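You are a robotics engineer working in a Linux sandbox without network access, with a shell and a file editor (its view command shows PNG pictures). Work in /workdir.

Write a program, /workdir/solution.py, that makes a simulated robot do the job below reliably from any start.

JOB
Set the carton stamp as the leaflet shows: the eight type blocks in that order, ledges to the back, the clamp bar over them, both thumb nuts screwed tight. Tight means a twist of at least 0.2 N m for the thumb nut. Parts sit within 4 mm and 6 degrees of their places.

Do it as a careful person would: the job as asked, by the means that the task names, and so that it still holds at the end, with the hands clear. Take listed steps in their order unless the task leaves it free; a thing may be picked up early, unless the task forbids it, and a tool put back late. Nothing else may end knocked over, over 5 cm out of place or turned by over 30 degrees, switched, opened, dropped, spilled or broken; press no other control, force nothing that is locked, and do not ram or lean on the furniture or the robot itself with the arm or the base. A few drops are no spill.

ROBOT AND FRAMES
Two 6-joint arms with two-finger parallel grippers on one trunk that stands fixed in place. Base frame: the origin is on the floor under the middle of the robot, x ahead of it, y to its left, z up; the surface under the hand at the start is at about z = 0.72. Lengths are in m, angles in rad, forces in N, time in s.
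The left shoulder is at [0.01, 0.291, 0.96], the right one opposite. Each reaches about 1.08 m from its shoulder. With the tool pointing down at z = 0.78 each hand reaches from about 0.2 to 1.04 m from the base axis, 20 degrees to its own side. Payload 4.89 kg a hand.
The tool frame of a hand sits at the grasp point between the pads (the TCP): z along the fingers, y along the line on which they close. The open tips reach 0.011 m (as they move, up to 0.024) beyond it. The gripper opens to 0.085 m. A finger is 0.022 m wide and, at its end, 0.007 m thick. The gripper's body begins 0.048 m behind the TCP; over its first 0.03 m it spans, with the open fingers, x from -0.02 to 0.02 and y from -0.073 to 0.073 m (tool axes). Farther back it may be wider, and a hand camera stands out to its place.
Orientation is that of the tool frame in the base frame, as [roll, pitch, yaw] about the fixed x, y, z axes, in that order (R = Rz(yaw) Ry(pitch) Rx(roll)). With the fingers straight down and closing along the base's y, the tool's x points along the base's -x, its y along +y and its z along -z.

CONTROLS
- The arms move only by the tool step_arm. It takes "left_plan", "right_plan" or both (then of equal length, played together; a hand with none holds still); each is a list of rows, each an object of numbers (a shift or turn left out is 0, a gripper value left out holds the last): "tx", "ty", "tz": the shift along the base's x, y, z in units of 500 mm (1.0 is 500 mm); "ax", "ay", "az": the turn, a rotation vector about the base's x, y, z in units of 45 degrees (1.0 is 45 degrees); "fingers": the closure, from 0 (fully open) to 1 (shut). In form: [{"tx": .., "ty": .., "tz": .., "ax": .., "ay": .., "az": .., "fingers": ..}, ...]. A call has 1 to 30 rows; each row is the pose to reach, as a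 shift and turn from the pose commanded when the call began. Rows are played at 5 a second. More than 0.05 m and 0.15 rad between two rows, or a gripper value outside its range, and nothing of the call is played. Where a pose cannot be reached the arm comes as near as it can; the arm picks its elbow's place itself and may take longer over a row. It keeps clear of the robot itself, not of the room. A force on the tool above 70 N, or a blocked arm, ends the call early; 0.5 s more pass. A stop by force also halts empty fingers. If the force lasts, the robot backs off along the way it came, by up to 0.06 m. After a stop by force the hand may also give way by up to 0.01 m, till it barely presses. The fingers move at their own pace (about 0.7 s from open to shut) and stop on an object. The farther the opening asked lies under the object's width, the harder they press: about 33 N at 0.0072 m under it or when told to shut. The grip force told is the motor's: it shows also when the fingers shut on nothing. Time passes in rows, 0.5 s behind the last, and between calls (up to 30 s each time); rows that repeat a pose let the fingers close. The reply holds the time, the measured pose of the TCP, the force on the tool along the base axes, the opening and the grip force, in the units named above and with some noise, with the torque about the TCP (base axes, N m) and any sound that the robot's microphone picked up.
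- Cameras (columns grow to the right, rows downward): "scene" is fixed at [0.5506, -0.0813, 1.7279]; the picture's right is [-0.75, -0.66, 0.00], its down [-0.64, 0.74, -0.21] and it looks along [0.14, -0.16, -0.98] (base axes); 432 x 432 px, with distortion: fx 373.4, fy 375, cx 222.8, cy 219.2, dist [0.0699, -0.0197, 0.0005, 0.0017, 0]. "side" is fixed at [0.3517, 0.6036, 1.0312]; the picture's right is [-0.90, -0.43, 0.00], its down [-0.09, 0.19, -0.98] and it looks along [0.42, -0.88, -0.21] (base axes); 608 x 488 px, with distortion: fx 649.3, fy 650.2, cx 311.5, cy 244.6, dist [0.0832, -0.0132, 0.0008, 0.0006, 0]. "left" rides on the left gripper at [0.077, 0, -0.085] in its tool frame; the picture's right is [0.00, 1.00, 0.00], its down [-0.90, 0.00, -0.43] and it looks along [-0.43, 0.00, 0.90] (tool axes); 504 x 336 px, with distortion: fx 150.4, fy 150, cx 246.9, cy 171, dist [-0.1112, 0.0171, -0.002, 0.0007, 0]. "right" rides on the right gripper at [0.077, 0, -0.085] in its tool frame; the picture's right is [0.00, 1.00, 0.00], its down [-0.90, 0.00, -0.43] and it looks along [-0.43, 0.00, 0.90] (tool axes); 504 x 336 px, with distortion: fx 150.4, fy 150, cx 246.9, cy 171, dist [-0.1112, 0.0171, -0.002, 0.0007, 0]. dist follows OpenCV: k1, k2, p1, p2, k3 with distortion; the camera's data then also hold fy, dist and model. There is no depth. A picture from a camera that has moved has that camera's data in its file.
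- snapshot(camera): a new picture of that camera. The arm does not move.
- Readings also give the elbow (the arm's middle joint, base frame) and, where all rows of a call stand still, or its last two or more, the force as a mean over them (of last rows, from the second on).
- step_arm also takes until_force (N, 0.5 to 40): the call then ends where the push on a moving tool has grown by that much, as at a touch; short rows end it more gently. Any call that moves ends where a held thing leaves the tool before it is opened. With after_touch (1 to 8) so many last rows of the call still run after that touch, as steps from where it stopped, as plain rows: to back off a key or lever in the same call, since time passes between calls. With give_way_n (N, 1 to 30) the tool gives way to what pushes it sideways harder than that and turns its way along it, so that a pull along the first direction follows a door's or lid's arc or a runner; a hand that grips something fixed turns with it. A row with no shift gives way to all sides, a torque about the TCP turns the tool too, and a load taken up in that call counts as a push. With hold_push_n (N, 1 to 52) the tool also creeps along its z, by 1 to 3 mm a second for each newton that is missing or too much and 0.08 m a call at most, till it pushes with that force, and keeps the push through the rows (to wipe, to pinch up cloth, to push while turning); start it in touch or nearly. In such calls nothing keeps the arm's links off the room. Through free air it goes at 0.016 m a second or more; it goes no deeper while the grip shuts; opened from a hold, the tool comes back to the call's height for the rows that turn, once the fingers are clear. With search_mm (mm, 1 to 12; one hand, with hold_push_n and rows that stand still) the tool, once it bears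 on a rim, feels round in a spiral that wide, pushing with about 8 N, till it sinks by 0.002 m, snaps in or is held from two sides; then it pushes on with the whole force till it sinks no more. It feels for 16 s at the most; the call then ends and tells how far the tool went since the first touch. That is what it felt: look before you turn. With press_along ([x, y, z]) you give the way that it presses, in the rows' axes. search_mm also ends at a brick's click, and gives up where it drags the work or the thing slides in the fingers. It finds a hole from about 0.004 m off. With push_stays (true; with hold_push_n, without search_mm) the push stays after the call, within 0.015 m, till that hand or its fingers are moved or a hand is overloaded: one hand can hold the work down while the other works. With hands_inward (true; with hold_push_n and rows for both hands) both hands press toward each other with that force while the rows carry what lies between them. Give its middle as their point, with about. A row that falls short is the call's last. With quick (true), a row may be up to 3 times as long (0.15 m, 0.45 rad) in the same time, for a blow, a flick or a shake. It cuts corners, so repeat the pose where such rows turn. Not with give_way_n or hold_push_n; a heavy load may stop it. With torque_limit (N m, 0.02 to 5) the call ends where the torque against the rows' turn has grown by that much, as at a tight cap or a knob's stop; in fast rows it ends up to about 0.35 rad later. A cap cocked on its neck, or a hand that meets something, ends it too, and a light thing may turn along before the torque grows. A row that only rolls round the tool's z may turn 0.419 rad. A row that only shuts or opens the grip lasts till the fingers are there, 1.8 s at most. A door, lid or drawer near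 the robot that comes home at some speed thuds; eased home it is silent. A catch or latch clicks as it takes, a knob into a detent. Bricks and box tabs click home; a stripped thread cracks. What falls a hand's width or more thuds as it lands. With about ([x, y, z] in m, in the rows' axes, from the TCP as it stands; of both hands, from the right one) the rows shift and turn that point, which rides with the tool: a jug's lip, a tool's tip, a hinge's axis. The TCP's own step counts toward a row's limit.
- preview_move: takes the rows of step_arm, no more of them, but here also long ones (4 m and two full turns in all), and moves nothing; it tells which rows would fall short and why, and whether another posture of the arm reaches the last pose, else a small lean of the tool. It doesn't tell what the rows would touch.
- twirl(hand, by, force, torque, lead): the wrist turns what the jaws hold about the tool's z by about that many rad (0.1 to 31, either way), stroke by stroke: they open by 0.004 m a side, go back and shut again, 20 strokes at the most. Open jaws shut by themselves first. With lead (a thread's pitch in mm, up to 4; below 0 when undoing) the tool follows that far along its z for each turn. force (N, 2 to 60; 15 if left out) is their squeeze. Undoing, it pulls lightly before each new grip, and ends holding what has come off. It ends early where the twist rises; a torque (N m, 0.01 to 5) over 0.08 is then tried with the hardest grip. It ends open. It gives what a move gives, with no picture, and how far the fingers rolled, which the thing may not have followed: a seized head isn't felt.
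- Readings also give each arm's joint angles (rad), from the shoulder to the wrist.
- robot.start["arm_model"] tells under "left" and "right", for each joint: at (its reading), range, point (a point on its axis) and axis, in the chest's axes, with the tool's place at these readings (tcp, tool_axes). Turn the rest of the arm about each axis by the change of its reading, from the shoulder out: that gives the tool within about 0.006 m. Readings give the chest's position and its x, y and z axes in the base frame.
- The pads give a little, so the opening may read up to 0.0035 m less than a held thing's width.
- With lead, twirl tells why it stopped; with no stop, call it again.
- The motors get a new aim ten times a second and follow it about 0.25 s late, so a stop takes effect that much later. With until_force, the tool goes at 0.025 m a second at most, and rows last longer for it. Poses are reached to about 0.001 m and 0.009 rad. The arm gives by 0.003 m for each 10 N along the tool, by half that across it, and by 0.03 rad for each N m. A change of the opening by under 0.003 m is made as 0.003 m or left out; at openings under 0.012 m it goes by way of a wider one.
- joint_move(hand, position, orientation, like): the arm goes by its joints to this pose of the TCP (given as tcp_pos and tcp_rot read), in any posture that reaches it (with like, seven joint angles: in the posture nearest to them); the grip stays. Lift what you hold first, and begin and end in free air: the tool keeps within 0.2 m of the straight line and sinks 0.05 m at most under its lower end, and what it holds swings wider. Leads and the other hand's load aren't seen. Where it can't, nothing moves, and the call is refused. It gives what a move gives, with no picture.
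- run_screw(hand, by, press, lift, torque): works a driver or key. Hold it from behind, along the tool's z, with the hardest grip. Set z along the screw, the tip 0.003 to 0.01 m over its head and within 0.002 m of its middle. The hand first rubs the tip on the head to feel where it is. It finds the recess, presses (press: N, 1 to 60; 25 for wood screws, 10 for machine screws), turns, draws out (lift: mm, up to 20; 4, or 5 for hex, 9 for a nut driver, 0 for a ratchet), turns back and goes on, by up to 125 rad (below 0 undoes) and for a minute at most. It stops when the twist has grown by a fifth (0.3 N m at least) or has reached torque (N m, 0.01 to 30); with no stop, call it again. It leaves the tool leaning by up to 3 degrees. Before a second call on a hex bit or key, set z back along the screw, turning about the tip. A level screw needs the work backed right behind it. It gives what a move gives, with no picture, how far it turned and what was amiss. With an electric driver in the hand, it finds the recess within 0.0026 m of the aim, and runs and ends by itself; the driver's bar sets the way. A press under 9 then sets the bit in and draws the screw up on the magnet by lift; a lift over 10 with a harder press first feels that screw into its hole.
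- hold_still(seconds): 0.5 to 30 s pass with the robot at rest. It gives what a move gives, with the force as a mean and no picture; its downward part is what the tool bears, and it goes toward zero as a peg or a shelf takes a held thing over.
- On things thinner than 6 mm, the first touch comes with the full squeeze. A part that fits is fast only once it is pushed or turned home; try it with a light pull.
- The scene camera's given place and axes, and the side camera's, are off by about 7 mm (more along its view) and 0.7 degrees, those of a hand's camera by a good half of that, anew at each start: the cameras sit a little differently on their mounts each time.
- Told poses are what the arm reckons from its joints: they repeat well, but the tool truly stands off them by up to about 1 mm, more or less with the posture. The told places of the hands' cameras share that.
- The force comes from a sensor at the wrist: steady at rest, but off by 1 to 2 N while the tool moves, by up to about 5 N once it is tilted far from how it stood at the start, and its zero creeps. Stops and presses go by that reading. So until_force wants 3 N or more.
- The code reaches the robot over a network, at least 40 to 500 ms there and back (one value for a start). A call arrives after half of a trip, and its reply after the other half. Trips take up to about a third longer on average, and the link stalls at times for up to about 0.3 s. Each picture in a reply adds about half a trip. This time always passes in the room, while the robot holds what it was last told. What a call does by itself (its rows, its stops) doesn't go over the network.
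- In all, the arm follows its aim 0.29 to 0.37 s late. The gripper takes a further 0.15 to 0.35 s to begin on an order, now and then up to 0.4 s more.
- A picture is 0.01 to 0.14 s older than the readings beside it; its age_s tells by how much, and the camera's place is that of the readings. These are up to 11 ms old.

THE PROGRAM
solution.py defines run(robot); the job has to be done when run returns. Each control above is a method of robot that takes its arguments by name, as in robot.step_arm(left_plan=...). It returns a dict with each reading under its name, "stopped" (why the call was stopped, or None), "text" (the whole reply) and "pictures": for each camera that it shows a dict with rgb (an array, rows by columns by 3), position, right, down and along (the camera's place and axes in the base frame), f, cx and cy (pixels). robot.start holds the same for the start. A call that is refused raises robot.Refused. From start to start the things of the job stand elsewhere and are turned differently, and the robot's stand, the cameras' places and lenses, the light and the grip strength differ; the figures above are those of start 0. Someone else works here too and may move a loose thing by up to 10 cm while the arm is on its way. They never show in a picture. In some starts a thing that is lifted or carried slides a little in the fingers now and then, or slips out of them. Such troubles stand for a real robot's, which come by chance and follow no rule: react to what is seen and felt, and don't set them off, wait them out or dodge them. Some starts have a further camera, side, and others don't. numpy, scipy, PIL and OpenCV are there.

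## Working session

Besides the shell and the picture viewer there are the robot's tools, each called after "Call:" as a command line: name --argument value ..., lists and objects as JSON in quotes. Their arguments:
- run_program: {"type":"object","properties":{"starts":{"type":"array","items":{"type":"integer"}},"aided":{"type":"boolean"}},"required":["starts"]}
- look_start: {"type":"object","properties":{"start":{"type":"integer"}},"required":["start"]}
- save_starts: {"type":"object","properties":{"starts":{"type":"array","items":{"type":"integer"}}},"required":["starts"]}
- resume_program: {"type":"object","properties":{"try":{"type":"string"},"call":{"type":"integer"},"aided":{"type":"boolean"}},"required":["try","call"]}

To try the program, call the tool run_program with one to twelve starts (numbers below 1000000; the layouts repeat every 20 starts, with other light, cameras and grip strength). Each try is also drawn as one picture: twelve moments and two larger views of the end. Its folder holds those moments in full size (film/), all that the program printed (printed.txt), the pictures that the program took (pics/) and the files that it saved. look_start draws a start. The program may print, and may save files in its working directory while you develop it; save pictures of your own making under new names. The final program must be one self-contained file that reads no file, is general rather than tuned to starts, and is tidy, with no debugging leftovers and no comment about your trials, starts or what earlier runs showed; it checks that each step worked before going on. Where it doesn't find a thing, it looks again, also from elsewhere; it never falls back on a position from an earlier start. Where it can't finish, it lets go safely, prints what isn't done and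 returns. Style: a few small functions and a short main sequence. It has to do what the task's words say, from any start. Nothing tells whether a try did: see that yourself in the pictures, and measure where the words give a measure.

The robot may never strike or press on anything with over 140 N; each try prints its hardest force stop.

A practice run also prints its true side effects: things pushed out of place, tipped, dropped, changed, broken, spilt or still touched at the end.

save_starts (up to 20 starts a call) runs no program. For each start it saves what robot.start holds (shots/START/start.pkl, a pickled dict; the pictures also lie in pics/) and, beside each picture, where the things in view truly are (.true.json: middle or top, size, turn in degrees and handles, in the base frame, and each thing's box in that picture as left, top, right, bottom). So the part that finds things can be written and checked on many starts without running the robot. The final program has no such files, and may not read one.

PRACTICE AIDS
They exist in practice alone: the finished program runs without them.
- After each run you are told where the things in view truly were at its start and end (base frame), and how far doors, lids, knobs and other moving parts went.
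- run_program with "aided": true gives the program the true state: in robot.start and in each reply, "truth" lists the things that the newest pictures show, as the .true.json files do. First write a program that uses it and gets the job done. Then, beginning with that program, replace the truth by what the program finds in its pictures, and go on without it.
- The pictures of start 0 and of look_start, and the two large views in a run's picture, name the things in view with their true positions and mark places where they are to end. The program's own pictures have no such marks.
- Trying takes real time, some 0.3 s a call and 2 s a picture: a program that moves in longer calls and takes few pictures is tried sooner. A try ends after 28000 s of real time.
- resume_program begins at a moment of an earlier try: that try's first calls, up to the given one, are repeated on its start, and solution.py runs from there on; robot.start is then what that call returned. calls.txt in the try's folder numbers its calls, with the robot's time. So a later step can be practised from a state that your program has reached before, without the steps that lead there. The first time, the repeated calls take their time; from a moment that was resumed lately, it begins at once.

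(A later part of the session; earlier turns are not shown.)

```bash
cd /workdir && cat src/a_geometry.py && cat src/b_vision.py
```

```text
"""Set the carton stamp: eight type blocks, the clamp bar over their ledges, two thumb nuts.

Lengths are in mm and angles in rad. A pose is a 4x4 matrix in the stamp's frame: origin in the
middle of its top, x to the right, y to the back, z up. A box is the matrix that maps the cube
[-1, 1]^3 onto it. Each arm finds that frame with its own camera.
"""
from collections import namedtuple
from functools import lru_cache
from itertools import product

import cv2
import numpy as np
from numpy.linalg import inv, norm
from scipy.optimize import linear_sum_assignment
from scipy.spatial.transform import Rotation

RANDOM = np.random.default_rng(0)
WOOD, RED, BRASS, STEEL, BOARD, TABLE, OTHER = range(7)


class Failure(Exception):
    """The job cannot be finished."""


class Retry(Exception):
    """A step did not work: look again and have another go."""


# ---------------------------------------------------------------- geometry

def frame(shift=(0, 0, 0), turn=(0, 0, 0)):
    """Pose, or poses, from a shift and a rotation vector."""
    shift, turn = np.broadcast_arrays(np.array(shift, float), np.array(turn, float))
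    pose = np.tile(np.eye(4), shift.shape[:-1] + (1, 1))
    pose[..., :3, :3], pose[..., :3, 3] = Rotation.from_rotvec(turn.copy()).as_matrix(), shift
    return pose


def up(height):
    return frame((0, 0, height))


def yaw(angles):
    return frame(turn=np.multiply.outer(angles, (0, 0, 1)))


def turn_of(pose):
    return Rotation.from_matrix(pose[..., :3, :3]).as_rotvec()


def apply(pose, points):
    return points @ np.swapaxes(pose[..., :3, :3], -1, -2) + pose[..., None, :3, 3]


def unit(vectors):
    return vectors / (norm(vectors, axis=-1, keepdims=True) + 1e-12)


def box(x, y, z):
    low, high = np.array([x, y, z], float).T
    return frame((low + high) / 2) @ np.diag([*abs(high - low) / 2, 1])


def clearance(points, boxes, far=100):
    """Distance of each point from the nearest box, below zero inside one, and at most far."""
    flat = np.ascontiguousarray(points.reshape(-1, 3).T, np.float32)
    least = np.full(flat.shape[1], far, np.float32)
    boxes = np.float32(boxes).reshape(-1, 4, 4)
    halves = norm(boxes[:, :3, :3], axis=1)[..., None]
    axes = boxes[:, :3, :3].transpose(0, 2, 1) / halves
    middles = axes @ boxes[:, :3, 3:]
    for first in range(0, len(least), 8000):
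        some, part = flat[:, first:first + 8000], least[first:first + 8000]
        low, high = some.min(1, keepdims=True), some.max(1, keepdims=True)
        near = (abs(axes @ (low + high) / 2 - middles) - abs(axes) @ (high - low) / 2 - halves < far).all((1, 2))
        for axis, middle, half in zip(axes[near], middles[near], halves[near]):
            np.minimum(part, (abs(axis @ some - middle) - half).max(0), out=part)
    return least.reshape(points.shape[:-1])


def cast(eye, rays, boxes):
    """For each ray, at what multiple of it it has passed through a box, and through which."""
    rays = np.ascontiguousarray(rays.T, np.float32)
    reach, which = np.full(rays.shape[1], 1e4, np.float32), np.full(rays.shape[1], -1)
    for index, back in enumerate(inv(boxes)):
        start = np.float32(apply(back, eye)).T
        pace = 1 / (np.float32(back[:3, :3]) @ rays + 1e-20)
        middle, half = -start * pace, abs(pace)
        leave = (middle + half).min(0)
        hit = ((middle - half).max(0) < leave) & (leave > 0) & (leave < reach)
        reach[hit], which[hit] = leave[hit], index
    return reach, which


def oblong(x, y):
    return [(x[0], y[0]), (x[1], y[0]), (x[1], y[1]), (x[0], y[1])]


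def circle(radius, x=0, y=0, corners=12):
    angles = np.linspace(0, 2 * np.pi, corners, endpoint=False)
    return np.c_[x + radius * np.cos(angles), y + radius * np.sin(angles)]


def mirrored(half):
    return half + [(-x, y) for x, y in half[::-1]]


def nodes(low, high, step):
    """Sample places over a span, closer together at its ends, each with its share of the span."""
    place, share = np.polynomial.legendre.leggauss(int(np.ceil((high - low) / step)))
    return list(zip(low + (place + 1) * (high - low) / 2, share * (high - low) / 2))


class Shape:
    """A body of upright prisms (outlines, bottom, top, material), sampled on its faces and edges.

    Outlines run anticlockwise, those of holes clockwise."""

    def __init__(self, prisms, step=4):
        faces, edges, corners, self.boxes, self.layers = [], [], [], [], []
        for outlines, bottom, top, material in prisms:
            low, high = np.vstack(outlines).min(0), np.vstack(outlines).max(0)
            plan = np.zeros(np.int32(8 * (high - low + 2))[::-1], np.uint8)
            cv2.fillPoly(plan, [np.int32(np.rint(8 * (line - low + 1))) for line in outlines], 1)
            self.layers.append((plan.T > 0, low - 1, bottom, top))
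            self.boxes.append(box(*zip(low, high), (bottom, top)))
            corners += [(*corner, z) for z in (bottom, top) for corner in np.vstack(outlines)]
            faces += [(x, y, z, 0, 0, way * dx * dy, material) for z, way in ((top, 1), (bottom, -1))
                      for x, dx in nodes(low[0], high[0], step / 2) for y, dy in nodes(low[1], high[1], step / 2)]
            for line in map(np.array, outlines):
                for before, a, b in zip(np.roll(line, 1, 0), line, np.roll(line, -1, 0)):
                    along, length = np.r_[unit(b - a), 0], norm(b - a)
                    out, last = np.cross(along, (0, 0, 1)), np.cross([*unit(a - before), 0], (0, 0, 1))
                    if material == RED or np.ptp(line, axis=0).max() > 20:
                        faces += [(*(a + s * along[:2]), z, *out * ds * dz, material)
                                  for s, ds in nodes(0, length, step) for z, dz in nodes(bottom, top, step)]
                    edges += [((*(a + s * along[:2]), z), along, out, (0, 0, way)) for z, way in ((top, 1), (bottom, -1))
                              for s in np.linspace(0, length, int(1.5 * length / step) + 3)[1:-1]]
                    edges += [((*a, z), (0, 0, 1), out, last) for z in np.arange(bottom + 2, top - 1, step / 1.5)]
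        faces = np.array(faces)
        skin = 0.2 * unit(faces[:, 3:6])
        faces = faces[self.contains(faces[:, :3] - skin) & ~self.contains(faces[:, :3] + skin)]
        self.points = np.float32(np.c_[faces[:, :3], np.ones(len(faces))].T)
        self.planes = np.float32(np.c_[faces[:, 3:6], -(faces[:, :3] * faces[:, 3:6]).sum(1)].T)
        self.materials, self.material = np.float32(faces[:, 6]), prisms[0][3]
        self.corners, self.edges = np.array(corners), np.array(edges, float).transpose(1, 0, 2)

    def contains(self, points):
        inside = False
        for plan, origin, bottom, top in self.layers:
            cell = np.int32(np.rint(8 * (points[..., :2] - origin))).clip(0, np.subtract(plan.shape, 1))
            inside = inside | plan[cell[..., 0], cell[..., 1]] & (points[..., 2] > bottom) & (points[..., 2] < top)
        return inside


# ---------------------------------------------------------------- the things of the job

# The type as the leaflet shows it from left to right: each block's width and its raised sign.
ARROW = [(1.3, -6.5), (1.3, 3.2), (5.8, 3.2), (0, 11.5), (-5.8, 3.2), (-1.3, 3.2), (-1.3, -6.5)]
TYPE = {
    "arrows": (28, [oblong((-12, 12), (-11.5, -9))] + [[(x + dx, y) for x, y in ARROW] for dx in (-6.3, 6.3)]),
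    "L": (18, [[(-7, -11.5), (7, -11.5), (7, 11.5), (3.5, 11.5), (3.5, -8), (-7, -8)]]),
    "I": (13, [oblong((-1.75, 1.75), (-11.5, 11.5))]),
    "G": (22, [[(-5.8, 4.8), (-2.6, 7.1), (0, 7.8), (3.7, 5.8), (5.4, 0), (3.7, -5.8), (0, -7.8), (-5.7, -5.8),
                (-5.7, -2.7), (-0.6, -2.7), (-0.6, 0.8), (-9.1, 0.8), (-9.1, -8.2), (0, -11.4), (3.6, -10.5),
                (7.2, -7.2), (9, 0), (7.2, 7), (3.6, 10.4), (0, 11.4), (-3.6, 10.6), (-8, 7.4)]]),
    "A": (24, [mirrored([(4.7, -5.7), (6.8, -11.6), (10, -10.4), (2.6, 11.5)]), [(0, 8), (3.4, -2.2), (-3.4, -2.2)]]),
    "R": (21, [[(-1.8, 11.3), (-7, 8.4), (-8.5, 4.5), (-7, 0.8), (-2.8, -2), (-8.6, -9.6), (-6, -11.6), (1.2, -2.5),
                (5, -2.5), (5, -11.5), (8.5, -11.5), (8.5, 11.5)],
               [(5, 1), (-0.8, 1.1), (-4, 2.7), (-4.8, 4.5), (-4, 6.4), (-0.8, 7.9), (5, 8)]]),
    "F": (20, [[(4.5, -11.5), (8, -11.5), (8, 11.5), (-8, 11.5), (-8, 8), (4.5, 8), (4.5, 2), (-5.3, 2),
                (-5.3, -1.3), (4.5, -1.3)]]),
    "wine glass": (26, [mirrored([(6, -11.5), (6, -9), (1.3, -9), (1.3, -1.2), (4.5, 0.3), (7.3, 3), (8.5, 6.8),
                                  (7.8, 11.5)])]),
}
POCKET_END, STUD_X, STUD_Y = 87.2, 124, 14.2


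def type_block(width, sign):
    across = (-width / 2, width / 2)
    return Shape([([oblong(across, (-14, 14))], -13.5, 13.5, WOOD), ([oblong(across, (14, 22))], -13.5, -5.5, WOOD),
                  (sign, 13.5, 16, RED)])


# A part's origin is the middle of what the fingers take: a block's body, the bar's fin, the nut.
SHAPES = {name: type_block(*block) for name, block in TYPE.items()}
SHAPES["bar"] = Shape([([oblong((-139, 139), (-21, 21))] + [circle(3.5, x)[::-1] for x in (-STUD_X, STUD_X)],
                        -11, -6, STEEL), ([oblong((-45, 45), (-6, 6))], -6, 6, STEEL)], step=10)
SHAPES["nut"] = Shape([([circle(12.7, corners=24), circle(3)[::-1]], -2.4, 6, BRASS),
                       ([circle(7.5), circle(3)[::-1]], -6, -2.4, BRASS)])
STAMP = Shape([([oblong((-142, 142), (-42, 42)), oblong((-POCKET_END, POCKET_END), (-36.7, 0.4))[::-1]],
                -27, 0, OTHER)], step=10)
WORK_BOARD = Shape([([oblong((-280, 280), (-155, 165))], -39, -27, BOARD)], step=20)

# Where the parts belong; the blocks are packed against the pocket's left end.
WIDTHS = np.array([width for width, _ in TYPE.values()])
SLOTS = {name: frame((x - POCKET_END, -22.15, 6.5)) for name, x in zip(TYPE, WIDTHS.cumsum() - WIDTHS / 2)}
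BAR_SEAT = frame((0, STUD_Y, 12))
NUT_SEATS = frame([(-STUD_X, STUD_Y, 12), (STUD_X, STUD_Y, 12)])

FIXTURES = [
    (box((-700, 700), (-450, 450), (-139, -39)), TABLE),
    (box((-280, 280), (-155, 165), (-39, -27)), BOARD),
    (box((-142, 142), (-42, 42), (-27, -7)), OTHER),  # the stamp, and the long rims of its pocket
    (box((-142, 142), (-42, -36.7), (-7, 0)), OTHER),
    (box((-142, 142), (0.4, 42), (-7, 0)), OTHER),
    (box((-255, -185), (70, 140), (-27, -14)), WOOD),  # the dish and its ball
    (box((-245, -195), (80, 130), (-14, 19)), RED),
    (frame((0, 182, -39), (-0.58, 0, 0)) @ box((-260, 260), (0, 60), (0, 330)), STEEL),  # the leaflet
]
for end in (-1, 1):
    FIXTURES += [
        (box((end * POCKET_END, end * 142), (-42, 42), (-7, 0)), OTHER),
        (box((end * STUD_X - 3, end * STUD_X + 3), (STUD_Y - 3, STUD_Y + 3), (0, 17)), OTHER),
        (box((end * 142, end * 155), (-25, 25), (-27, -17)), WOOD),  # the cleats
        (box((end * 95, end * 137), (42, 55), (-27, -17)), WOOD),
        (box((end * 95, end * 137), (-55, -42), (-27, -17)), WOOD),
    ]
SOLIDS = [solid for solid, _ in FIXTURES]


def tip_reach(opening):
    """How far the finger tips stand beyond the TCP."""
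    return np.sqrt(57.15 ** 2 - (opening / 2 - 5.4) ** 2) - 32.8


def finger_boxes(opening):
    """The fingers and their linkage in the tool's frame."""
    tip, half = tip_reach(opening), opening / 2
    span = max(half + 31, 62)
    return [box((-20, 20), (-span, span), (-90, tip - 58)),
            box((-18, 18), (-half - 31, half + 31), (tip - 58, tip - 42))] + [
        box((-wide, wide), (side * half, side * (half + thick)), (tip - start, tip - stop))
        for side in (-1, 1) for wide, thick, start, stop in ((11, 7.5, 20, 0), (11, 14, 42, 20))]


# ---------------------------------------------------------------- seeing

Reading = namedtuple("Reading", "pose score colour edges")


class View:
    """A hand camera's picture, freed of distortion, with the places of camera and tool."""

    def __init__(self, arm, picture, tool, opening):
        image = np.float32(picture["rgb"])
        lens = np.array([[picture["f"], 0, picture["cx"]], [0, picture.get("fy", picture["f"]), picture["cy"]],
                         [0, 0, 1]])
        self.lens = lens + [[0, 0, 40], [0, 0, 25], [0, 0, 0]]
        u, v = cv2.initUndistortRectifyMap(lens, np.array(picture.get("dist", np.zeros(5)), float), None, self.lens,
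                                           (image.shape[1] + 80, image.shape[0]), cv2.CV_32FC1)
        self.image = cv2.remap(image, u, v, cv2.INTER_CUBIC, borderMode=cv2.BORDER_REPLICATE).clip(0, 255)
        inside = (u > 3) & (v > 3) & (u < image.shape[1] - 4) & (v < image.shape[0] - 4)
        self.valid = np.pad(np.float32(inside[4:-4, 4:-4]), 4)
        axes = np.column_stack([picture["right"], picture["down"], picture["along"]])
        self.told = frame(1000 * np.array(picture["position"]), turn_of(axes))
        self.arm, self.fingers = arm, tool @ finger_boxes(opening)

    @property
    def pose(self):
        return self.arm.base @ self.told @ self.arm.mount

    def expect(self, scene):
        """Per pixel, how deep the camera sees into a scene of (box, material), and what it meets."""
        v, u = np.indices(self.valid.shape)[:, ::2, ::2] + 0.5
        rays = np.stack([u, v, np.ones_like(u)], -1).reshape(-1, 3) @ (self.pose[:3, :3] @ inv(self.lens)).T
        boxes, materials = zip(*scene, *[(finger, OTHER) for finger in self.arm.base @ self.fingers])
        depth, which = cast(self.pose[:3, 3], rays, boxes)
        return [cv2.resize(np.float32(layer).reshape(u.shape), self.valid.shape[::-1], interpolation=cv2.INTER_NEAREST)
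                for layer in (depth, np.array(materials)[which])]

    def light(self):
        return (cv2.GaussianBlur(self.image, (0, 0), 0.8) + 2) ** 2.2

    def weigh(self, scene):
        """Note per pixel how much its colour speaks for each material, unless the scene explains it."""
        hue, tint = hue_and_tint(self.light() / self.arm.white)
        hue /= self.arm.board_hue

        def over(value, limit, width):
            return np.clip((value - limit) / width + 0.5, 0, 1)

        red = over(-hue, -0.3, 0.3) * over(tint, 0.5, 0.2)
        brass = over(tint + 0.55 * hue, 1.33, 0.06) * over(tint, 0.6, 0.2)
        wood = over(hue, 0.58, 0.12) * over(-hue - 0.3 * tint, -1.12, 0.08) * over(tint, 0.4, 0.2) * (1 - brass)
        brass = np.maximum(brass, 0.6 * over(self.image[..., 1], 240, 20))
        steel = over(-tint, -0.3, 0.2)
        layers = np.array([2 * wood + 0.7 * red - 1, 3 * red + 0.3 * wood - 1, 2 * brass - 1, 2 * steel - 1])
        depth, behind = self.expect(scene)
        for layer, alike in zip(layers, ((WOOD, RED), (RED,), (BRASS, RED), (STEEL, TABLE))):
            layer[np.isin(behind, alike) & (layer > 0)] *= 0.15
        self.evidence, self.depth = np.float32(np.vstack(layers)), depth * self.valid


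def hue_and_tint(light):
    red, green, blue = np.moveaxis(light, -1, 0)
    return (green - blue) / np.maximum(red - blue, 1e-3), 1 - blue / red


def project(view, to_camera, points):
    """Columns, rows and depths of points (4 by n) under one or many poses in the camera's frame."""
    rows = np.float32(view.lens @ to_camera[..., :3, :]).reshape(-1, 3, 4).transpose(1, 0, 2)
    u, v, depth = (rows.reshape(-1, 4) @ points.reshape(4, -1)).reshape(3, -1, points.shape[-1])
    depth = np.maximum(depth, 1)
    return u / depth, v / depth, depth


def sample(view, to_camera, points, materials):
    """What the view says for each point being of its material, and whether it sees that place."""
    u, v, depth = project(view, to_camera, points)
    seen = depth < cv2.remap(view.depth, u, v, cv2.INTER_NEAREST)
    return cv2.remap(view.evidence, u, v + materials * len(view.depth), cv2.INTER_LINEAR) * seen, seen


def match(shape, poses, views):
    """For each pose: the area of the shape that the views bear out, and the area that they see."""
    agreed, area = np.zeros((2, len(poses)))
    stride = 3 if len(poses) > 500 else 1
    for view in views:
        to_camera = inv(view.pose) @ poses
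        eyes = np.c_[-np.einsum("ni,nij->nj", to_camera[:, :3, 3], to_camera[:, :3, :3]), np.ones(len(poses))]
        for some in (slice(first, first + 54) for first in range(0, len(poses), 54)):
            weight = np.maximum(np.float32(stride * unit(eyes[some])) @ shape.planes[:, ::stride], 0)
            facing = np.flatnonzero(weight.any(0))
            evidence, seen = sample(view, to_camera[some], shape.points[:, stride * facing], shape.materials[stride * facing])
            weight = weight.take(facing, 1)
            agreed[some] += (weight * evidence).sum(1)
            area[some] += (weight * seen).sum(1)
    return agreed, area


def climb(score, poses, spread, rounds, keep=1):
    """Improve poses by ever smaller random steps, dropping the worse half each round; best first."""
    for spread in np.outer(0.8 ** np.arange(rounds), spread):
        steps = RANDOM.normal(size=(len(poses), max(6, 160 // len(poses)), 6)) * spread
        steps *= RANDOM.random(steps.shape) < 0.6
        steps[:, 0] = 0
        trials = np.repeat(poses, steps.shape[1], 0) @ frame(*np.hsplit(steps.reshape(-1, 6), 2))
        scores = score(trials).reshape(len(poses), -1)
        order = np.argsort(-scores.max(1))[:max(keep, len(poses) // 2)]
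        poses = trials[order * steps.shape[1] + scores.argmax(1)[order]]
    return poses


def visible_edges(view, shape, to_camera, blockers):
    """Points on the shape's edges that the camera should see, their pixels, and the way across each edge."""
    points, along, first, second = shape.edges
    sight = unit(inv(to_camera)[:3, 3] - points)
    a, b = (first * sight).sum(1), (second * sight).sum(1)
    if shape in (STAMP, WORK_BOARD):
        visible = (a < 0) & (second[:, 2] > 0)
    else:
        visible = (a * b < 0) | ((np.minimum(a, b) > 0.15) & ((first * second).sum(1) < 0.5))
    visible &= ~shape.contains(points + np.multiply.outer((1, 2.5, 5, 9, 15), sight)).any(0)
    visible &= cast(np.zeros(3), apply(to_camera, points), blockers)[0] > 0.99
    points, along = np.c_[points, np.ones(len(points))].T, np.c_[along, np.zeros(len(points))].T
    place, ahead = (np.vstack(project(view, to_camera, p)[:2]).T for p in (points, points + along))
    visible &= pixels(view.valid, place[None])[0] > 0.9
    visible[0] |= not visible.any()
    return points[:, visible], place[visible], unit(ahead - place)[visible, ::-1] * (1, -1)


def pixels(image, places):
    return cv2.remap(image, np.ascontiguousarray(places, np.float32), None, cv2.INTER_CUBIC)


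def find_edges(view, shape, to_camera, blockers, span):
    """Seek the visible edges within span pixels: their points, where they are seen, the way across, if found."""
    points, place, across = visible_edges(view, shape, to_camera, blockers)
    offsets = np.arange(-span - 1, span + 1.01, 0.25)
    line = place[:, None] + across[:, None] * offsets[:, None]
    profile = sum(pixels(view.image, line + across[:, None, ::-1] * (k, -k)) for k in (-1, 0, 1)) / 3
    slope, offsets = norm(profile[:, 6:] - profile[:, :-6], axis=2), offsets[4:-4]
    left, middle, right = slope[:, :-2], slope[:, 1:-1], slope[:, 2:]
    noise = 3 + 0.03 * profile.mean((1, 2))[:, None]
    peaks = middle * (middle > np.maximum(np.maximum(left, right), noise)) * np.exp(-0.5 * (offsets / span) ** 2)
    fine = offsets + 0.125 * (left - right) / np.minimum(left - 2 * middle + right, -1e-6)
    return points, place + across * np.take_along_axis(fine, peaks.argmax(1)[:, None], 1), across, peaks.any(1)


def fit_edges(sightings, doubt, spans):
    """Find the corrections, each about as large as its doubt, that lay model edges on those seen.

    sightings(corrections) lists (view, shape, shape's pose for the camera, boxes in the way).
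    Returns the corrections and the share of the edges that then fit."""
    doubt, x = np.array(doubt, float), np.zeros(len(doubt))
    for span in spans:
        edges = [find_edges(*sighting, span) for sighting in sightings(x * doubt)]

        def misses(x):
            return np.concatenate([((np.vstack(project(view, pose, points)[:2]).T - found) * across).sum(1)[good]
                                   for (view, _, pose, _), (points, found, across, good) in zip(sightings(x * doubt), edges)])

        miss = misses(x)
        slope = np.column_stack([(misses(x + step) - miss) / 0.02 for step in 0.02 * np.eye(len(x))])
        for _ in range(8):
            weighted = slope.T / (max(0.3, span / 6) ** 2 + miss ** 2) / 4
            step = -np.linalg.solve(weighted @ slope + np.eye(len(x)), weighted @ miss + x)
            x, miss = x + step, miss + slope @ step
    return x * doubt, (abs(miss) < 0.7).sum() / sum(len(edge[3]) for edge in edges)


def find_board(view):
    """The rough pose of the stamp in the base frame: a dark bar on a light board on a grey table."""
    red, _, blue = np.moveaxis(cv2.GaussianBlur(view.image, (0, 0), 1.5), -1, 0)
    warmth = np.uint8((red - blue / 2).clip(0, 255))
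    view.evidence = np.float32(np.tanh((warmth - cv2.threshold(warmth, 0, 1, cv2.THRESH_OTSU)[0]) / 15))
    view.depth = view.expect([])[0] * view.valid
    x, y = np.mgrid[-320:321:16, -195:206:16].reshape(2, -1)
    on_stamp, on_board = (abs(x) < 142) & (abs(y) < 42), (abs(x) < 280) & (abs(y - 5) < 160)
    points = np.float32([x, y, np.where(on_stamp, 0, -27), np.ones(len(x))])
    signs = np.where(on_stamp, -3, np.where(on_board, 1, -1))
    guesses = RANDOM.uniform((500, -350, 759, 0, 0, -2.8), (1000, 350, 759, 0, 0, -0.4), (600, 6))

    def score(poses):
        return sample(view, inv(view.told) @ poses, points, 0)[0] @ signs / abs(signs).sum()

    best = climb(score, frame(guesses[:, :3], guesses[:, 3:]), (30, 30, 0, 0, 0, 0.12), 16)
    return best[0] if score(best)[0] > 0.35 else None


def calibrate(arm, views):
    """Fit the stamp's place and the camera's mount to the views, and learn the camera's colours."""
    def sightings(x):
        cameras = [inv(view.told @ arm.mount @ frame(x[:3], x[3:6])) for view in views]
        stamp, board = inv(arm.base) @ frame(x[6:9], x[9:12]), frame((*x[12:14], 0), (0, 0, x[14]))
        return [(view, shape, camera @ pose, camera @ [*view.fingers, stamp @ STAMP.boxes[0]])
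                for view, camera in zip(views, cameras) for shape, pose in ((STAMP, stamp), (WORK_BOARD, stamp @ board))]

    x, fitting = fit_edges(sightings, [4] * 3 + [0.008] * 3 + [10, 10, 10, 0.002, 0.002, 0.03, 0.5, 0.5, 0.003],
                           (14, 10, 7, 5, 3, 2, 1.5))
    arm.mount, arm.base = arm.mount @ frame(x[:3], x[3:6]), inv(frame(x[6:9], x[9:12])) @ arm.base
    light = np.array([view.light() for view in views])
    behind = np.array([view.expect(FIXTURES)[1] for view in views])
    arm.white = np.float32(np.median(light[behind == TABLE], 0) * (1.12, 1, 0.9))
    arm.board_hue = np.median(hue_and_tint(light[behind == BOARD] / arm.white)[0])
    return fitting


def spots(views, material):
    """Places where the views agree on seeing the material, the likeliest first."""
    grid = np.mgrid[-480:481:5, -340:186:5, -33:22:6].astype(np.float32)
    points = np.vstack([grid, np.ones_like(grid[:1])]).reshape(4, grid.shape[1], -1)
    votes = [sample(view, inv(view.pose), points, material) for view in views]
    belief = (sum(vote for vote, _ in votes) - 1) / (sum(seen for _, seen in votes) + 1)
    grid = np.moveaxis(grid, 0, -1)
    belief = np.where(clearance(grid, SOLIDS) > 2, belief.reshape(grid.shape[:3]), -1)
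    belief, found = cv2.blur(belief, (3, 3)), []
    belief, grid = (belief[..., 1:] + belief[..., :-1]) / 2, (grid[:, :, 1:] + grid[:, :, :-1]) / 2
    while belief.max() > -0.1 and len(found) < 20:
        peak = grid.reshape(-1, 3)[belief.argmax()]
        near = norm((grid - peak)[..., :2], axis=-1) < 28
        found.append(np.average(grid[near], 0, (belief[near] - belief.max() + 0.5).clip(0)))
        belief[near] = -1
    return found


def gap(shape, poses, solids):
    """How far the shape floats above the nearest solid in each pose, or sinks into it."""
    return clearance(apply(poses, shape.corners), solids).min(-1)


def rested(shape, pose):
    """The pose laid flat on what is under it, if it is nearly so."""
    axis = abs(pose[2, :3]).argmax()
    lean = np.cross(pose[:3, axis] * np.sign(pose[2, axis]), (0, 0, 1))
    flat = frame(pose[:3, 3], lean) @ frame(turn=turn_of(pose))
    heights = [height for height in (-39, -27, -7, 0) if abs(apply(flat, shape.corners)[:, 2].min() - height) < 1.5]
    if not heights or abs(apply(flat, shape.corners) - apply(pose, shape.corners)).max() > 2:
        return pose
    return up(heights[0] - apply(flat, shape.corners)[:, 2].min()) @ flat


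def polish(shape, pose, views, solids, doubt=(2, 2, 2, 0.08, 0.08, 0.08)):
    """The pose refined by the shape's edges, and the share of them that fit."""
    def sightings(x):
        return [(view, shape, inv(view.pose) @ pose @ frame(x[:3], x[3:]),
                 inv(view.pose) @ [*(view.arm.base @ view.fingers), *solids]) for view in views]

    x, fitting = fit_edges(sightings, doubt, (2.5, 1.5, 1.2))
    return pose @ frame(x[:3], x[3:]), fitting


def recognise(names, guess, views, solids):
    """For each of the named shapes: its best pose near the guess, a score, and whether it is credible."""
    shape = SHAPES[names[len(names) // 2]]
    size = abs(shape.corners).max()
    solids = [solid for solid in solids if clearance(guess[None, :3, 3], [solid])[0] < 2 * size + 10]

    def score(poses):
        misfit = (abs(gap(shape, poses, solids)) - 0.5).clip(0)
        return match(shape, poses, views)[0] / len(views) - 60 * misfit

    flat = yaw(RANDOM.uniform(0, 2 * np.pi, 400))
    if names == ["bar"]:
        poses, spread = flat @ frame(np.outer(RANDOM.uniform(-120, 120, 400), (1, 0, 0))), (20, 6, 4, .04, .02, .08)
    else:
        sides = frame(turn=Rotation.create_group("O").as_rotvec())
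        poses = np.concatenate([flat[:100], flat[100:] @ sides[np.arange(300) % 24],
                                frame(turn=Rotation.random(300, RANDOM).as_rotvec())])
        spread = (4, 4, 4, 0.2, 0.2, 0.2)
    poses = climb(score, np.array([guess, *(frame(guess[:3, 3]) @ poses)]), spread, 7, keep=12)
    poses = (poses[:, None] @ frame(turn=[(0, 0, 0), (0, 0, np.pi), (np.pi, 0, 0)])).reshape(-1, 4, 4)
    readings = {}
    for name in names:
        shape = SHAPES[name]
        best = climb(score, poses, np.multiply(spread, 0.4), 8, keep=3)[0]
        ways = [best, best @ frame((0, 0, 3.6), (np.pi, 0, 0))] if name == "nut" else [best]
        fits, fitting = map(np.array, zip(*[polish(shape, way, views, solids) for way in ways]))
        scores, (agreed, area) = score(fits) + 400 * fitting, match(shape, fits, views)
        k = scores.argmax()
        readings[name] = Reading(rested(shape, fits[k]), scores[k], agreed[k] / (area[k] + 1), fitting[k])
    return readings


def follow_stamp(arm, views, solids):
    """Correct the arm's idea of where the stamp is, which lies a little loose. solids(view) may hide its edges."""
    def sightings(x):
        return [(view, STAMP, inv(view.pose) @ frame((*x[:2], 0), (0, 0, x[2])),
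                 inv(view.pose) @ [*(arm.base @ view.fingers), *solids(view)]) for view in views]

    x, _ = fit_edges(sightings, (1, 1, 0.005), (4, 2, 1.2))
    arm.base = inv(frame((*x[:2], 0), (0, 0, x[2]))) @ arm.base


def track(shape, pose, views, solids, doubt):
    """Find a part by its edges, given about how far off the pose it may be along and about its axes."""
    outlines = [visible_edges(view, shape, inv(view.pose) @ pose, inv(view.pose) @ [*(view.arm.base @ view.fingers), *solids])
                for view in views]
    images = [np.sqrt(cv2.GaussianBlur(view.image, (0, 0), 0.7) + 4) for view in views]

    def score(poses):
        total, moved = 0, inv(pose) @ poses
        for view, image, (points, _, across) in zip(views, images, outlines):
            place = np.stack(project(view, inv(view.pose) @ poses, points)[:2], -1)
            contrast = norm(pixels(image, place + across) - pixels(image, place - across), axis=-1)
            total += (contrast / (contrast + 0.8)).mean(1) / len(views)
        return total - 0.01 * norm(np.c_[moved[:, :3, 3], turn_of(moved)] / doubt, axis=1)

    steps = RANDOM.normal(size=(300, 6)) * doubt * np.linspace(0, 2.5, 300)[:, None]
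    best = climb(score, pose @ frame(*np.hsplit(steps, 2)), np.multiply(doubt, 0.5), 9, keep=3)[0]
    fit, fitting = polish(shape, best, views, solids, doubt)
    agreed, area = match(shape, fit[None], views)
    return Reading(fit, agreed[0], agreed[0] / (area[0] + 1), fitting)
```

```bash
cd /workdir && cat src/c_motion.py
```

```text
# ---------------------------------------------------------------- moving

DOWN = yaw(-np.pi / 2) @ frame(turn=(np.pi, 0, 0))  # fingers down, the camera on the robot's side
FROM_CAMERA = frame((-77, 0, 85))  # the TCP as seen from the hand's camera, in tool axes
TRAVEL_HEIGHT, FULL_STRETCH, FULL_ROLL = 75, 808, 2.85


class Arm:
    def __init__(self, robot, name):
        self.robot, self.name, self.reading = robot, name, robot.start
        self.shoulder = 1000 * np.add(robot.start["chest position"], robot.start["arm_model"][name]["point"][0])
        self.side = np.sign(self.shoulder[1])
        self.base = yaw(np.pi / 2) @ up(-759)  # the robot's base; until the stamp is found, right under the origin
        self.mount = np.eye(4)  # how the camera truly sits, from where it is said to

    def read(self, what):
        return np.array(self.reading[f"{self.name}_{what}"], float)

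    @property
    def told(self):
        return frame(1000 * self.read("tcp_pos"), Rotation.from_euler("xyz", self.read("tcp_rot")).as_rotvec())

    @property
    def pose(self):
        return self.base @ self.told

    @property
    def opening(self):
        return 1000 * float(self.read("gripper_width"))

    @property
    def holding(self):
        return self.opening > 4 and self.read("grasp_force") > 5

    def posture(self, poses):
        """For tool poses: how far the arm is stretched, how far its wrist is rolled, where its wrist joints are."""
        x, y, z, tcp = np.moveaxis((inv(self.base) @ poses)[..., :3, :], -1, 0)
        wrist = tcp - 242 * z - self.shoulder
        heading = np.arctan2(wrist[..., 1], wrist[..., 0])
        heading = heading + self.side * np.arcsin(134 / norm(wrist[..., :2], axis=-1).clip(135))
        across = np.stack([-np.sin(heading), np.cos(heading), 0 * heading], -1)
        link = unit(np.cross(z, across))
        joints = np.stack([wrist, wrist - 100 * link, wrist - 100 * link + 134 * self.side * across], -2)
        return (norm(joints[..., 2, :], axis=-1), np.arctan2((y * link).sum(-1), -(x * link).sum(-1)),
                apply(self.base, joints + self.shoulder))

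    def call(self, control, **arguments):
        """Use one of the robot's controls; tells why it stopped early, if it did."""
        try:
            self.reading = getattr(self.robot, control)(**arguments)
        except self.robot.Refused as refusal:
            raise Retry(f"a move was refused: {refusal}")
        if "left the tool" in (self.reading["stopped"] or ""):
            raise Retry("the part slipped out of the fingers")
        return self.reading["stopped"]

    def play(self, poses, opening=None, **guard):
        """Go through the poses, one row each."""
        for first in range(0, len(poses), 30):
            start, ends = self.told, inv(self.base) @ poses[first:first + 30]
            steps = np.c_[(ends[:, :3, 3] - start[:3, 3]) / 500, turn_of(ends @ inv(start)) / (np.pi / 4)]
            fingers = {} if opening is None else {"fingers": float(1 - opening / 85)}
            rows = [dict(zip(("tx", "ty", "tz", "ax", "ay", "az"), step), **fingers) for step in steps.tolist()]
            stopped = self.call("step_arm", **{f"{self.name}_plan": rows}, **guard)
            if stopped:
                return stopped

    def line(self, start, end, pace):
        """Rows along a straight line, with the wrist rolling the way that it can."""
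        share = np.linspace(0, 1, 801)[:, None]
        lean = unit(np.cross(start[:3, 2], end[:3, 2])) * np.arccos(np.clip(start[:3, 2] @ end[:3, 2], -1, 1))
        poses = frame(start[:3, 3] + share * (end - start)[:3, 3], share * lean) @ frame(turn=turn_of(start))
        poses = poses @ yaw(np.linspace(*self.posture(np.array([start, end]))[1], 801) - self.posture(poses)[1])
        steps = inv(poses[:-1]) @ poses[1:]
        rows = np.maximum(norm(steps[:, :3, 3], axis=1) / pace, norm(turn_of(steps), axis=1) / 0.13).cumsum()
        return [*poses[np.searchsorted(rows, np.linspace(0, rows[-1], int(rows[-1]) + 2)[1:-1])], end]

    def travel(self, end, opening=None):
        """Go up, over everything on the table, and down to the pose."""
        corners = [self.pose, lifted(self.pose), lifted(end), end]
        rows = [row for a, b in zip(corners, corners[1:]) if not np.allclose(a, b) for row in self.line(a, b, 35) + [b]]
        stopped = self.play(rows + [end], opening)
        if stopped:
            raise Retry(stopped)

    def shift(self, offset, pace=10, **guard):
        return self.play(self.line(self.pose, frame(offset) @ self.pose, pace), **guard)

    def feel(self, offset, pace=1.5):
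        """Move slowly by the offset, or until something is touched."""
        return self.shift(offset, pace, until_force=5)

    def settle(self, pose):
        """Go exactly to a nearby pose. The arm ignores tiny corrections, so it comes in from a little away."""
        for _ in range(3):
            miss = inv(pose) @ self.pose
            if norm(miss[:3, 3] * (1, 1, 0.1)) < 0.2 and norm(turn_of(miss)) < 0.002:
                return
            self.play([up(3) @ pose @ frame(turn=(0.03, 0, 0)), pose, pose])

    def grip(self, opening):
        self.play([self.pose] * 2, opening)

    def look(self):
        return View(self, self.robot.snapshot(camera=self.name)["pictures"][self.name], self.told, self.opening)

    def park(self):
        rest = self.base @ frame((450, self.shoulder[1], 1000), (0, np.pi, 0))
        if norm((rest - self.pose)[:3, 3]) > 20:
            self.travel(rest)


def lifted(poses):
    poses = poses.copy()
    poses[..., 2, 3] = poses[..., 2, 3].clip(TRAVEL_HEIGHT)
    return poses


# ---------------------------------------------------------------- planning

Plan = namedtuple("Plan", "cost arm take grip width opening goal")


@lru_cache(None)
def hand_points(width, opening):
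    """Points on the hand, both open and shut on that width, in the tool's frame."""
    bulk = finger_boxes(opening)[:2] + [box((-42, 42), (-42, 42), (-200, -85)), box((45, 105), (-22, 22), (-120, -75))]
    lattices = [(solid, (4, 7, 2)) for solid in bulk] + [(solid, (5, 2, 3)) for solid in finger_boxes(opening)[2:]]
    lattices += [(solid, (5, 2, 2)) for solid in finger_boxes(width)[2::2]]
    return np.vstack([apply(solid, np.array(list(product(*[np.linspace(-1, 1, n) for n in counts]))))
                      for solid, counts in lattices])


def awkwardness(arm, poses, solids, width=85, opening=85):
    """How awkward each tool pose is: infinite if out of reach or in touch with a solid."""
    stretch, roll, joints = arm.posture(poses)
    high_stretch, high_roll, _ = arm.posture(lifted(poses))
    stretch, lean = np.maximum(stretch, high_stretch), np.arccos(-poses[..., 2, 2].clip(-1, 1))
    able = (stretch < FULL_STRETCH) & (stretch > 250) & (np.maximum(abs(roll), abs(high_roll)) < FULL_ROLL) & (lean < 1.1)
    room = np.c_[clearance(apply(np.float32(poses[able]), np.float32(hand_points(width, opening))), solids, 20),
                 clearance(joints[able], solids) - 60]
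    cost = np.full(able.shape, np.inf)
    cost[able] = np.where(room.min(1) > 0.9, 0.1 * np.exp(-room.clip(0) / 3).sum(1) + 1 / room.min(1).clip(0.9), np.inf)
    return cost + lean ** 2 + stretch / 400 + (stretch - 780).clip(0) / 30


@lru_cache(None)
def grips(name, axis):
    """The width along one of a part's axes, tool poses on the part that close along it, and how poorly each holds."""
    shape = SHAPES[name]
    span = shape.corners[:, 2] if axis == 2 else apply(shape.boxes[name == "bar"], np.outer((-1, 1), (1, 1, 1)))[:, axis]
    width = np.ptp(span)
    closing = frame(np.eye(3)[axis] * (span.min() + width / 2), np.cross((0, 1, 0), np.eye(3)[axis]) * np.pi / 2)
    poses = np.array([closing @ frame(turn=(0, angle, 0)) @ flip for flip in yaw([0, np.pi])
                      for angle in np.radians(range(0, 360, 15))])
    poses = poses[:, None] @ frame([(x, 0, z - tip_reach(width)) for x in range(-9, 10, 3) for z in range(-8, 7, 2)])
    pad = np.array([(x, 0, tip_reach(width) - z) for x in range(-12, 13, 2) for z in range(-1, 30, 2)])
    beyond, under = (np.array([shape.contains(apply(poses, pad + (0, side * (width / 2 + offset), 1.5 * (offset > 0))))
                               for side in (-1, 1)]) for offset in (1.5, -1.2))
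    area = 4 * under[..., (abs(pad[:, 0]) < 11) & (pad[:, 2] < tip_reach(width))].sum(-1).min(0)
    good = ~beyond.any((0, -1)) & (area > 0.2 * area.max())
    return width, poses[good], 0.7 * area.max() / area[good]


def setting_grips(name):
    """The same for the grips from straight above with which a part is put in its place."""
    if name in TYPE:
        width, middle = 28, frame((max(0, 13 - TYPE[name][0] / 2), 0, -2.5)) @ yaw([0, np.pi])
    else:
        width, middle = (12, frame([(10, 0, -3.5)])) if name == "bar" else (25.4, frame([(0, 0, -3.5)]))
    return width, middle @ frame((0, 0, tip_reach(width)), (np.pi, 0, 0)), np.zeros(len(middle))


def likenesses(name, pose):
    """The poses in which the part looks just the same."""
    if name == "nut":
        return pose @ yaw(np.arctan2(pose[2, 1], pose[2, 0]) + np.radians(range(0, 360, 15)))
    return pose @ yaw([0, np.pi] if name == "bar" else [0])


def plan_move(arm, name, pose, holds, goals, goal_costs, solids):
    """The easiest way for this arm to take the part by one of the holds and bring it to one of the goals."""
    width, tools, grip_costs = holds
    skews = np.radians(range(-24, 25, 4) if name == "bar" else [0])
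    tips = up(tip_reach(width) - 3)
    takes = likenesses(name, pose)[:, None, None] @ tools[:, None] @ tips @ frame(turn=np.outer(skews, (1, 0, 0))) @ inv(tips)
    for opening, tightness in (width + 13, 0), (width + 7, 2):
        take_costs = awkwardness(arm, takes, solids, width, opening) + grip_costs[:, None] + 5 * abs(skews)
        able = np.nonzero(take_costs < np.sort(np.append(take_costs, np.inf))[:1500][-1])
        if not len(able[0]):
            continue
        used, index = np.unique(able[1], return_inverse=True)
        puts = goals[:, None] @ tools[used]
        rolling = abs(arm.posture(puts)[1][:, index] - arm.posture(takes[able])[1])
        costs = (awkwardness(arm, puts, solids, width, width + 9) + goal_costs[:, None])[:, index] + take_costs[able]
        costs += tightness + 0.15 * rolling + np.where((name == "bar") & (rolling > 2.2), np.inf, 0)
        goal, take = np.unravel_index(costs.argmin(), costs.shape)
        if np.isfinite(costs.min()):
            return Plan(costs.min(), arm, takes[able][take], tools[able[1][take]], width, opening, goals[goal])


def resting_poses(name, spot):
    """Ways to lay a part down on the spot, and a cost for each that grows with the turning still needed."""
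    quarter = np.pi / 2
    sides = {(0, 0, 0): 0}
    if name != "bar":
        sides.update({(0, quarter, 0): 10, (0, -quarter, 0): 10, (quarter, 0, 0): 10, (0, np.pi, 0): 20})
    headings = yaw([0, np.pi] if name == "bar" else np.radians(range(0, 360, 45)))
    poses = [frame(spot) @ up(-apply(side, SHAPES[name].corners)[:, 2].min()) @ headings @ side
             for side in frame(turn=list(sides))]
    return np.concatenate(poses), np.repeat(list(sides.values()), len(headings))
```

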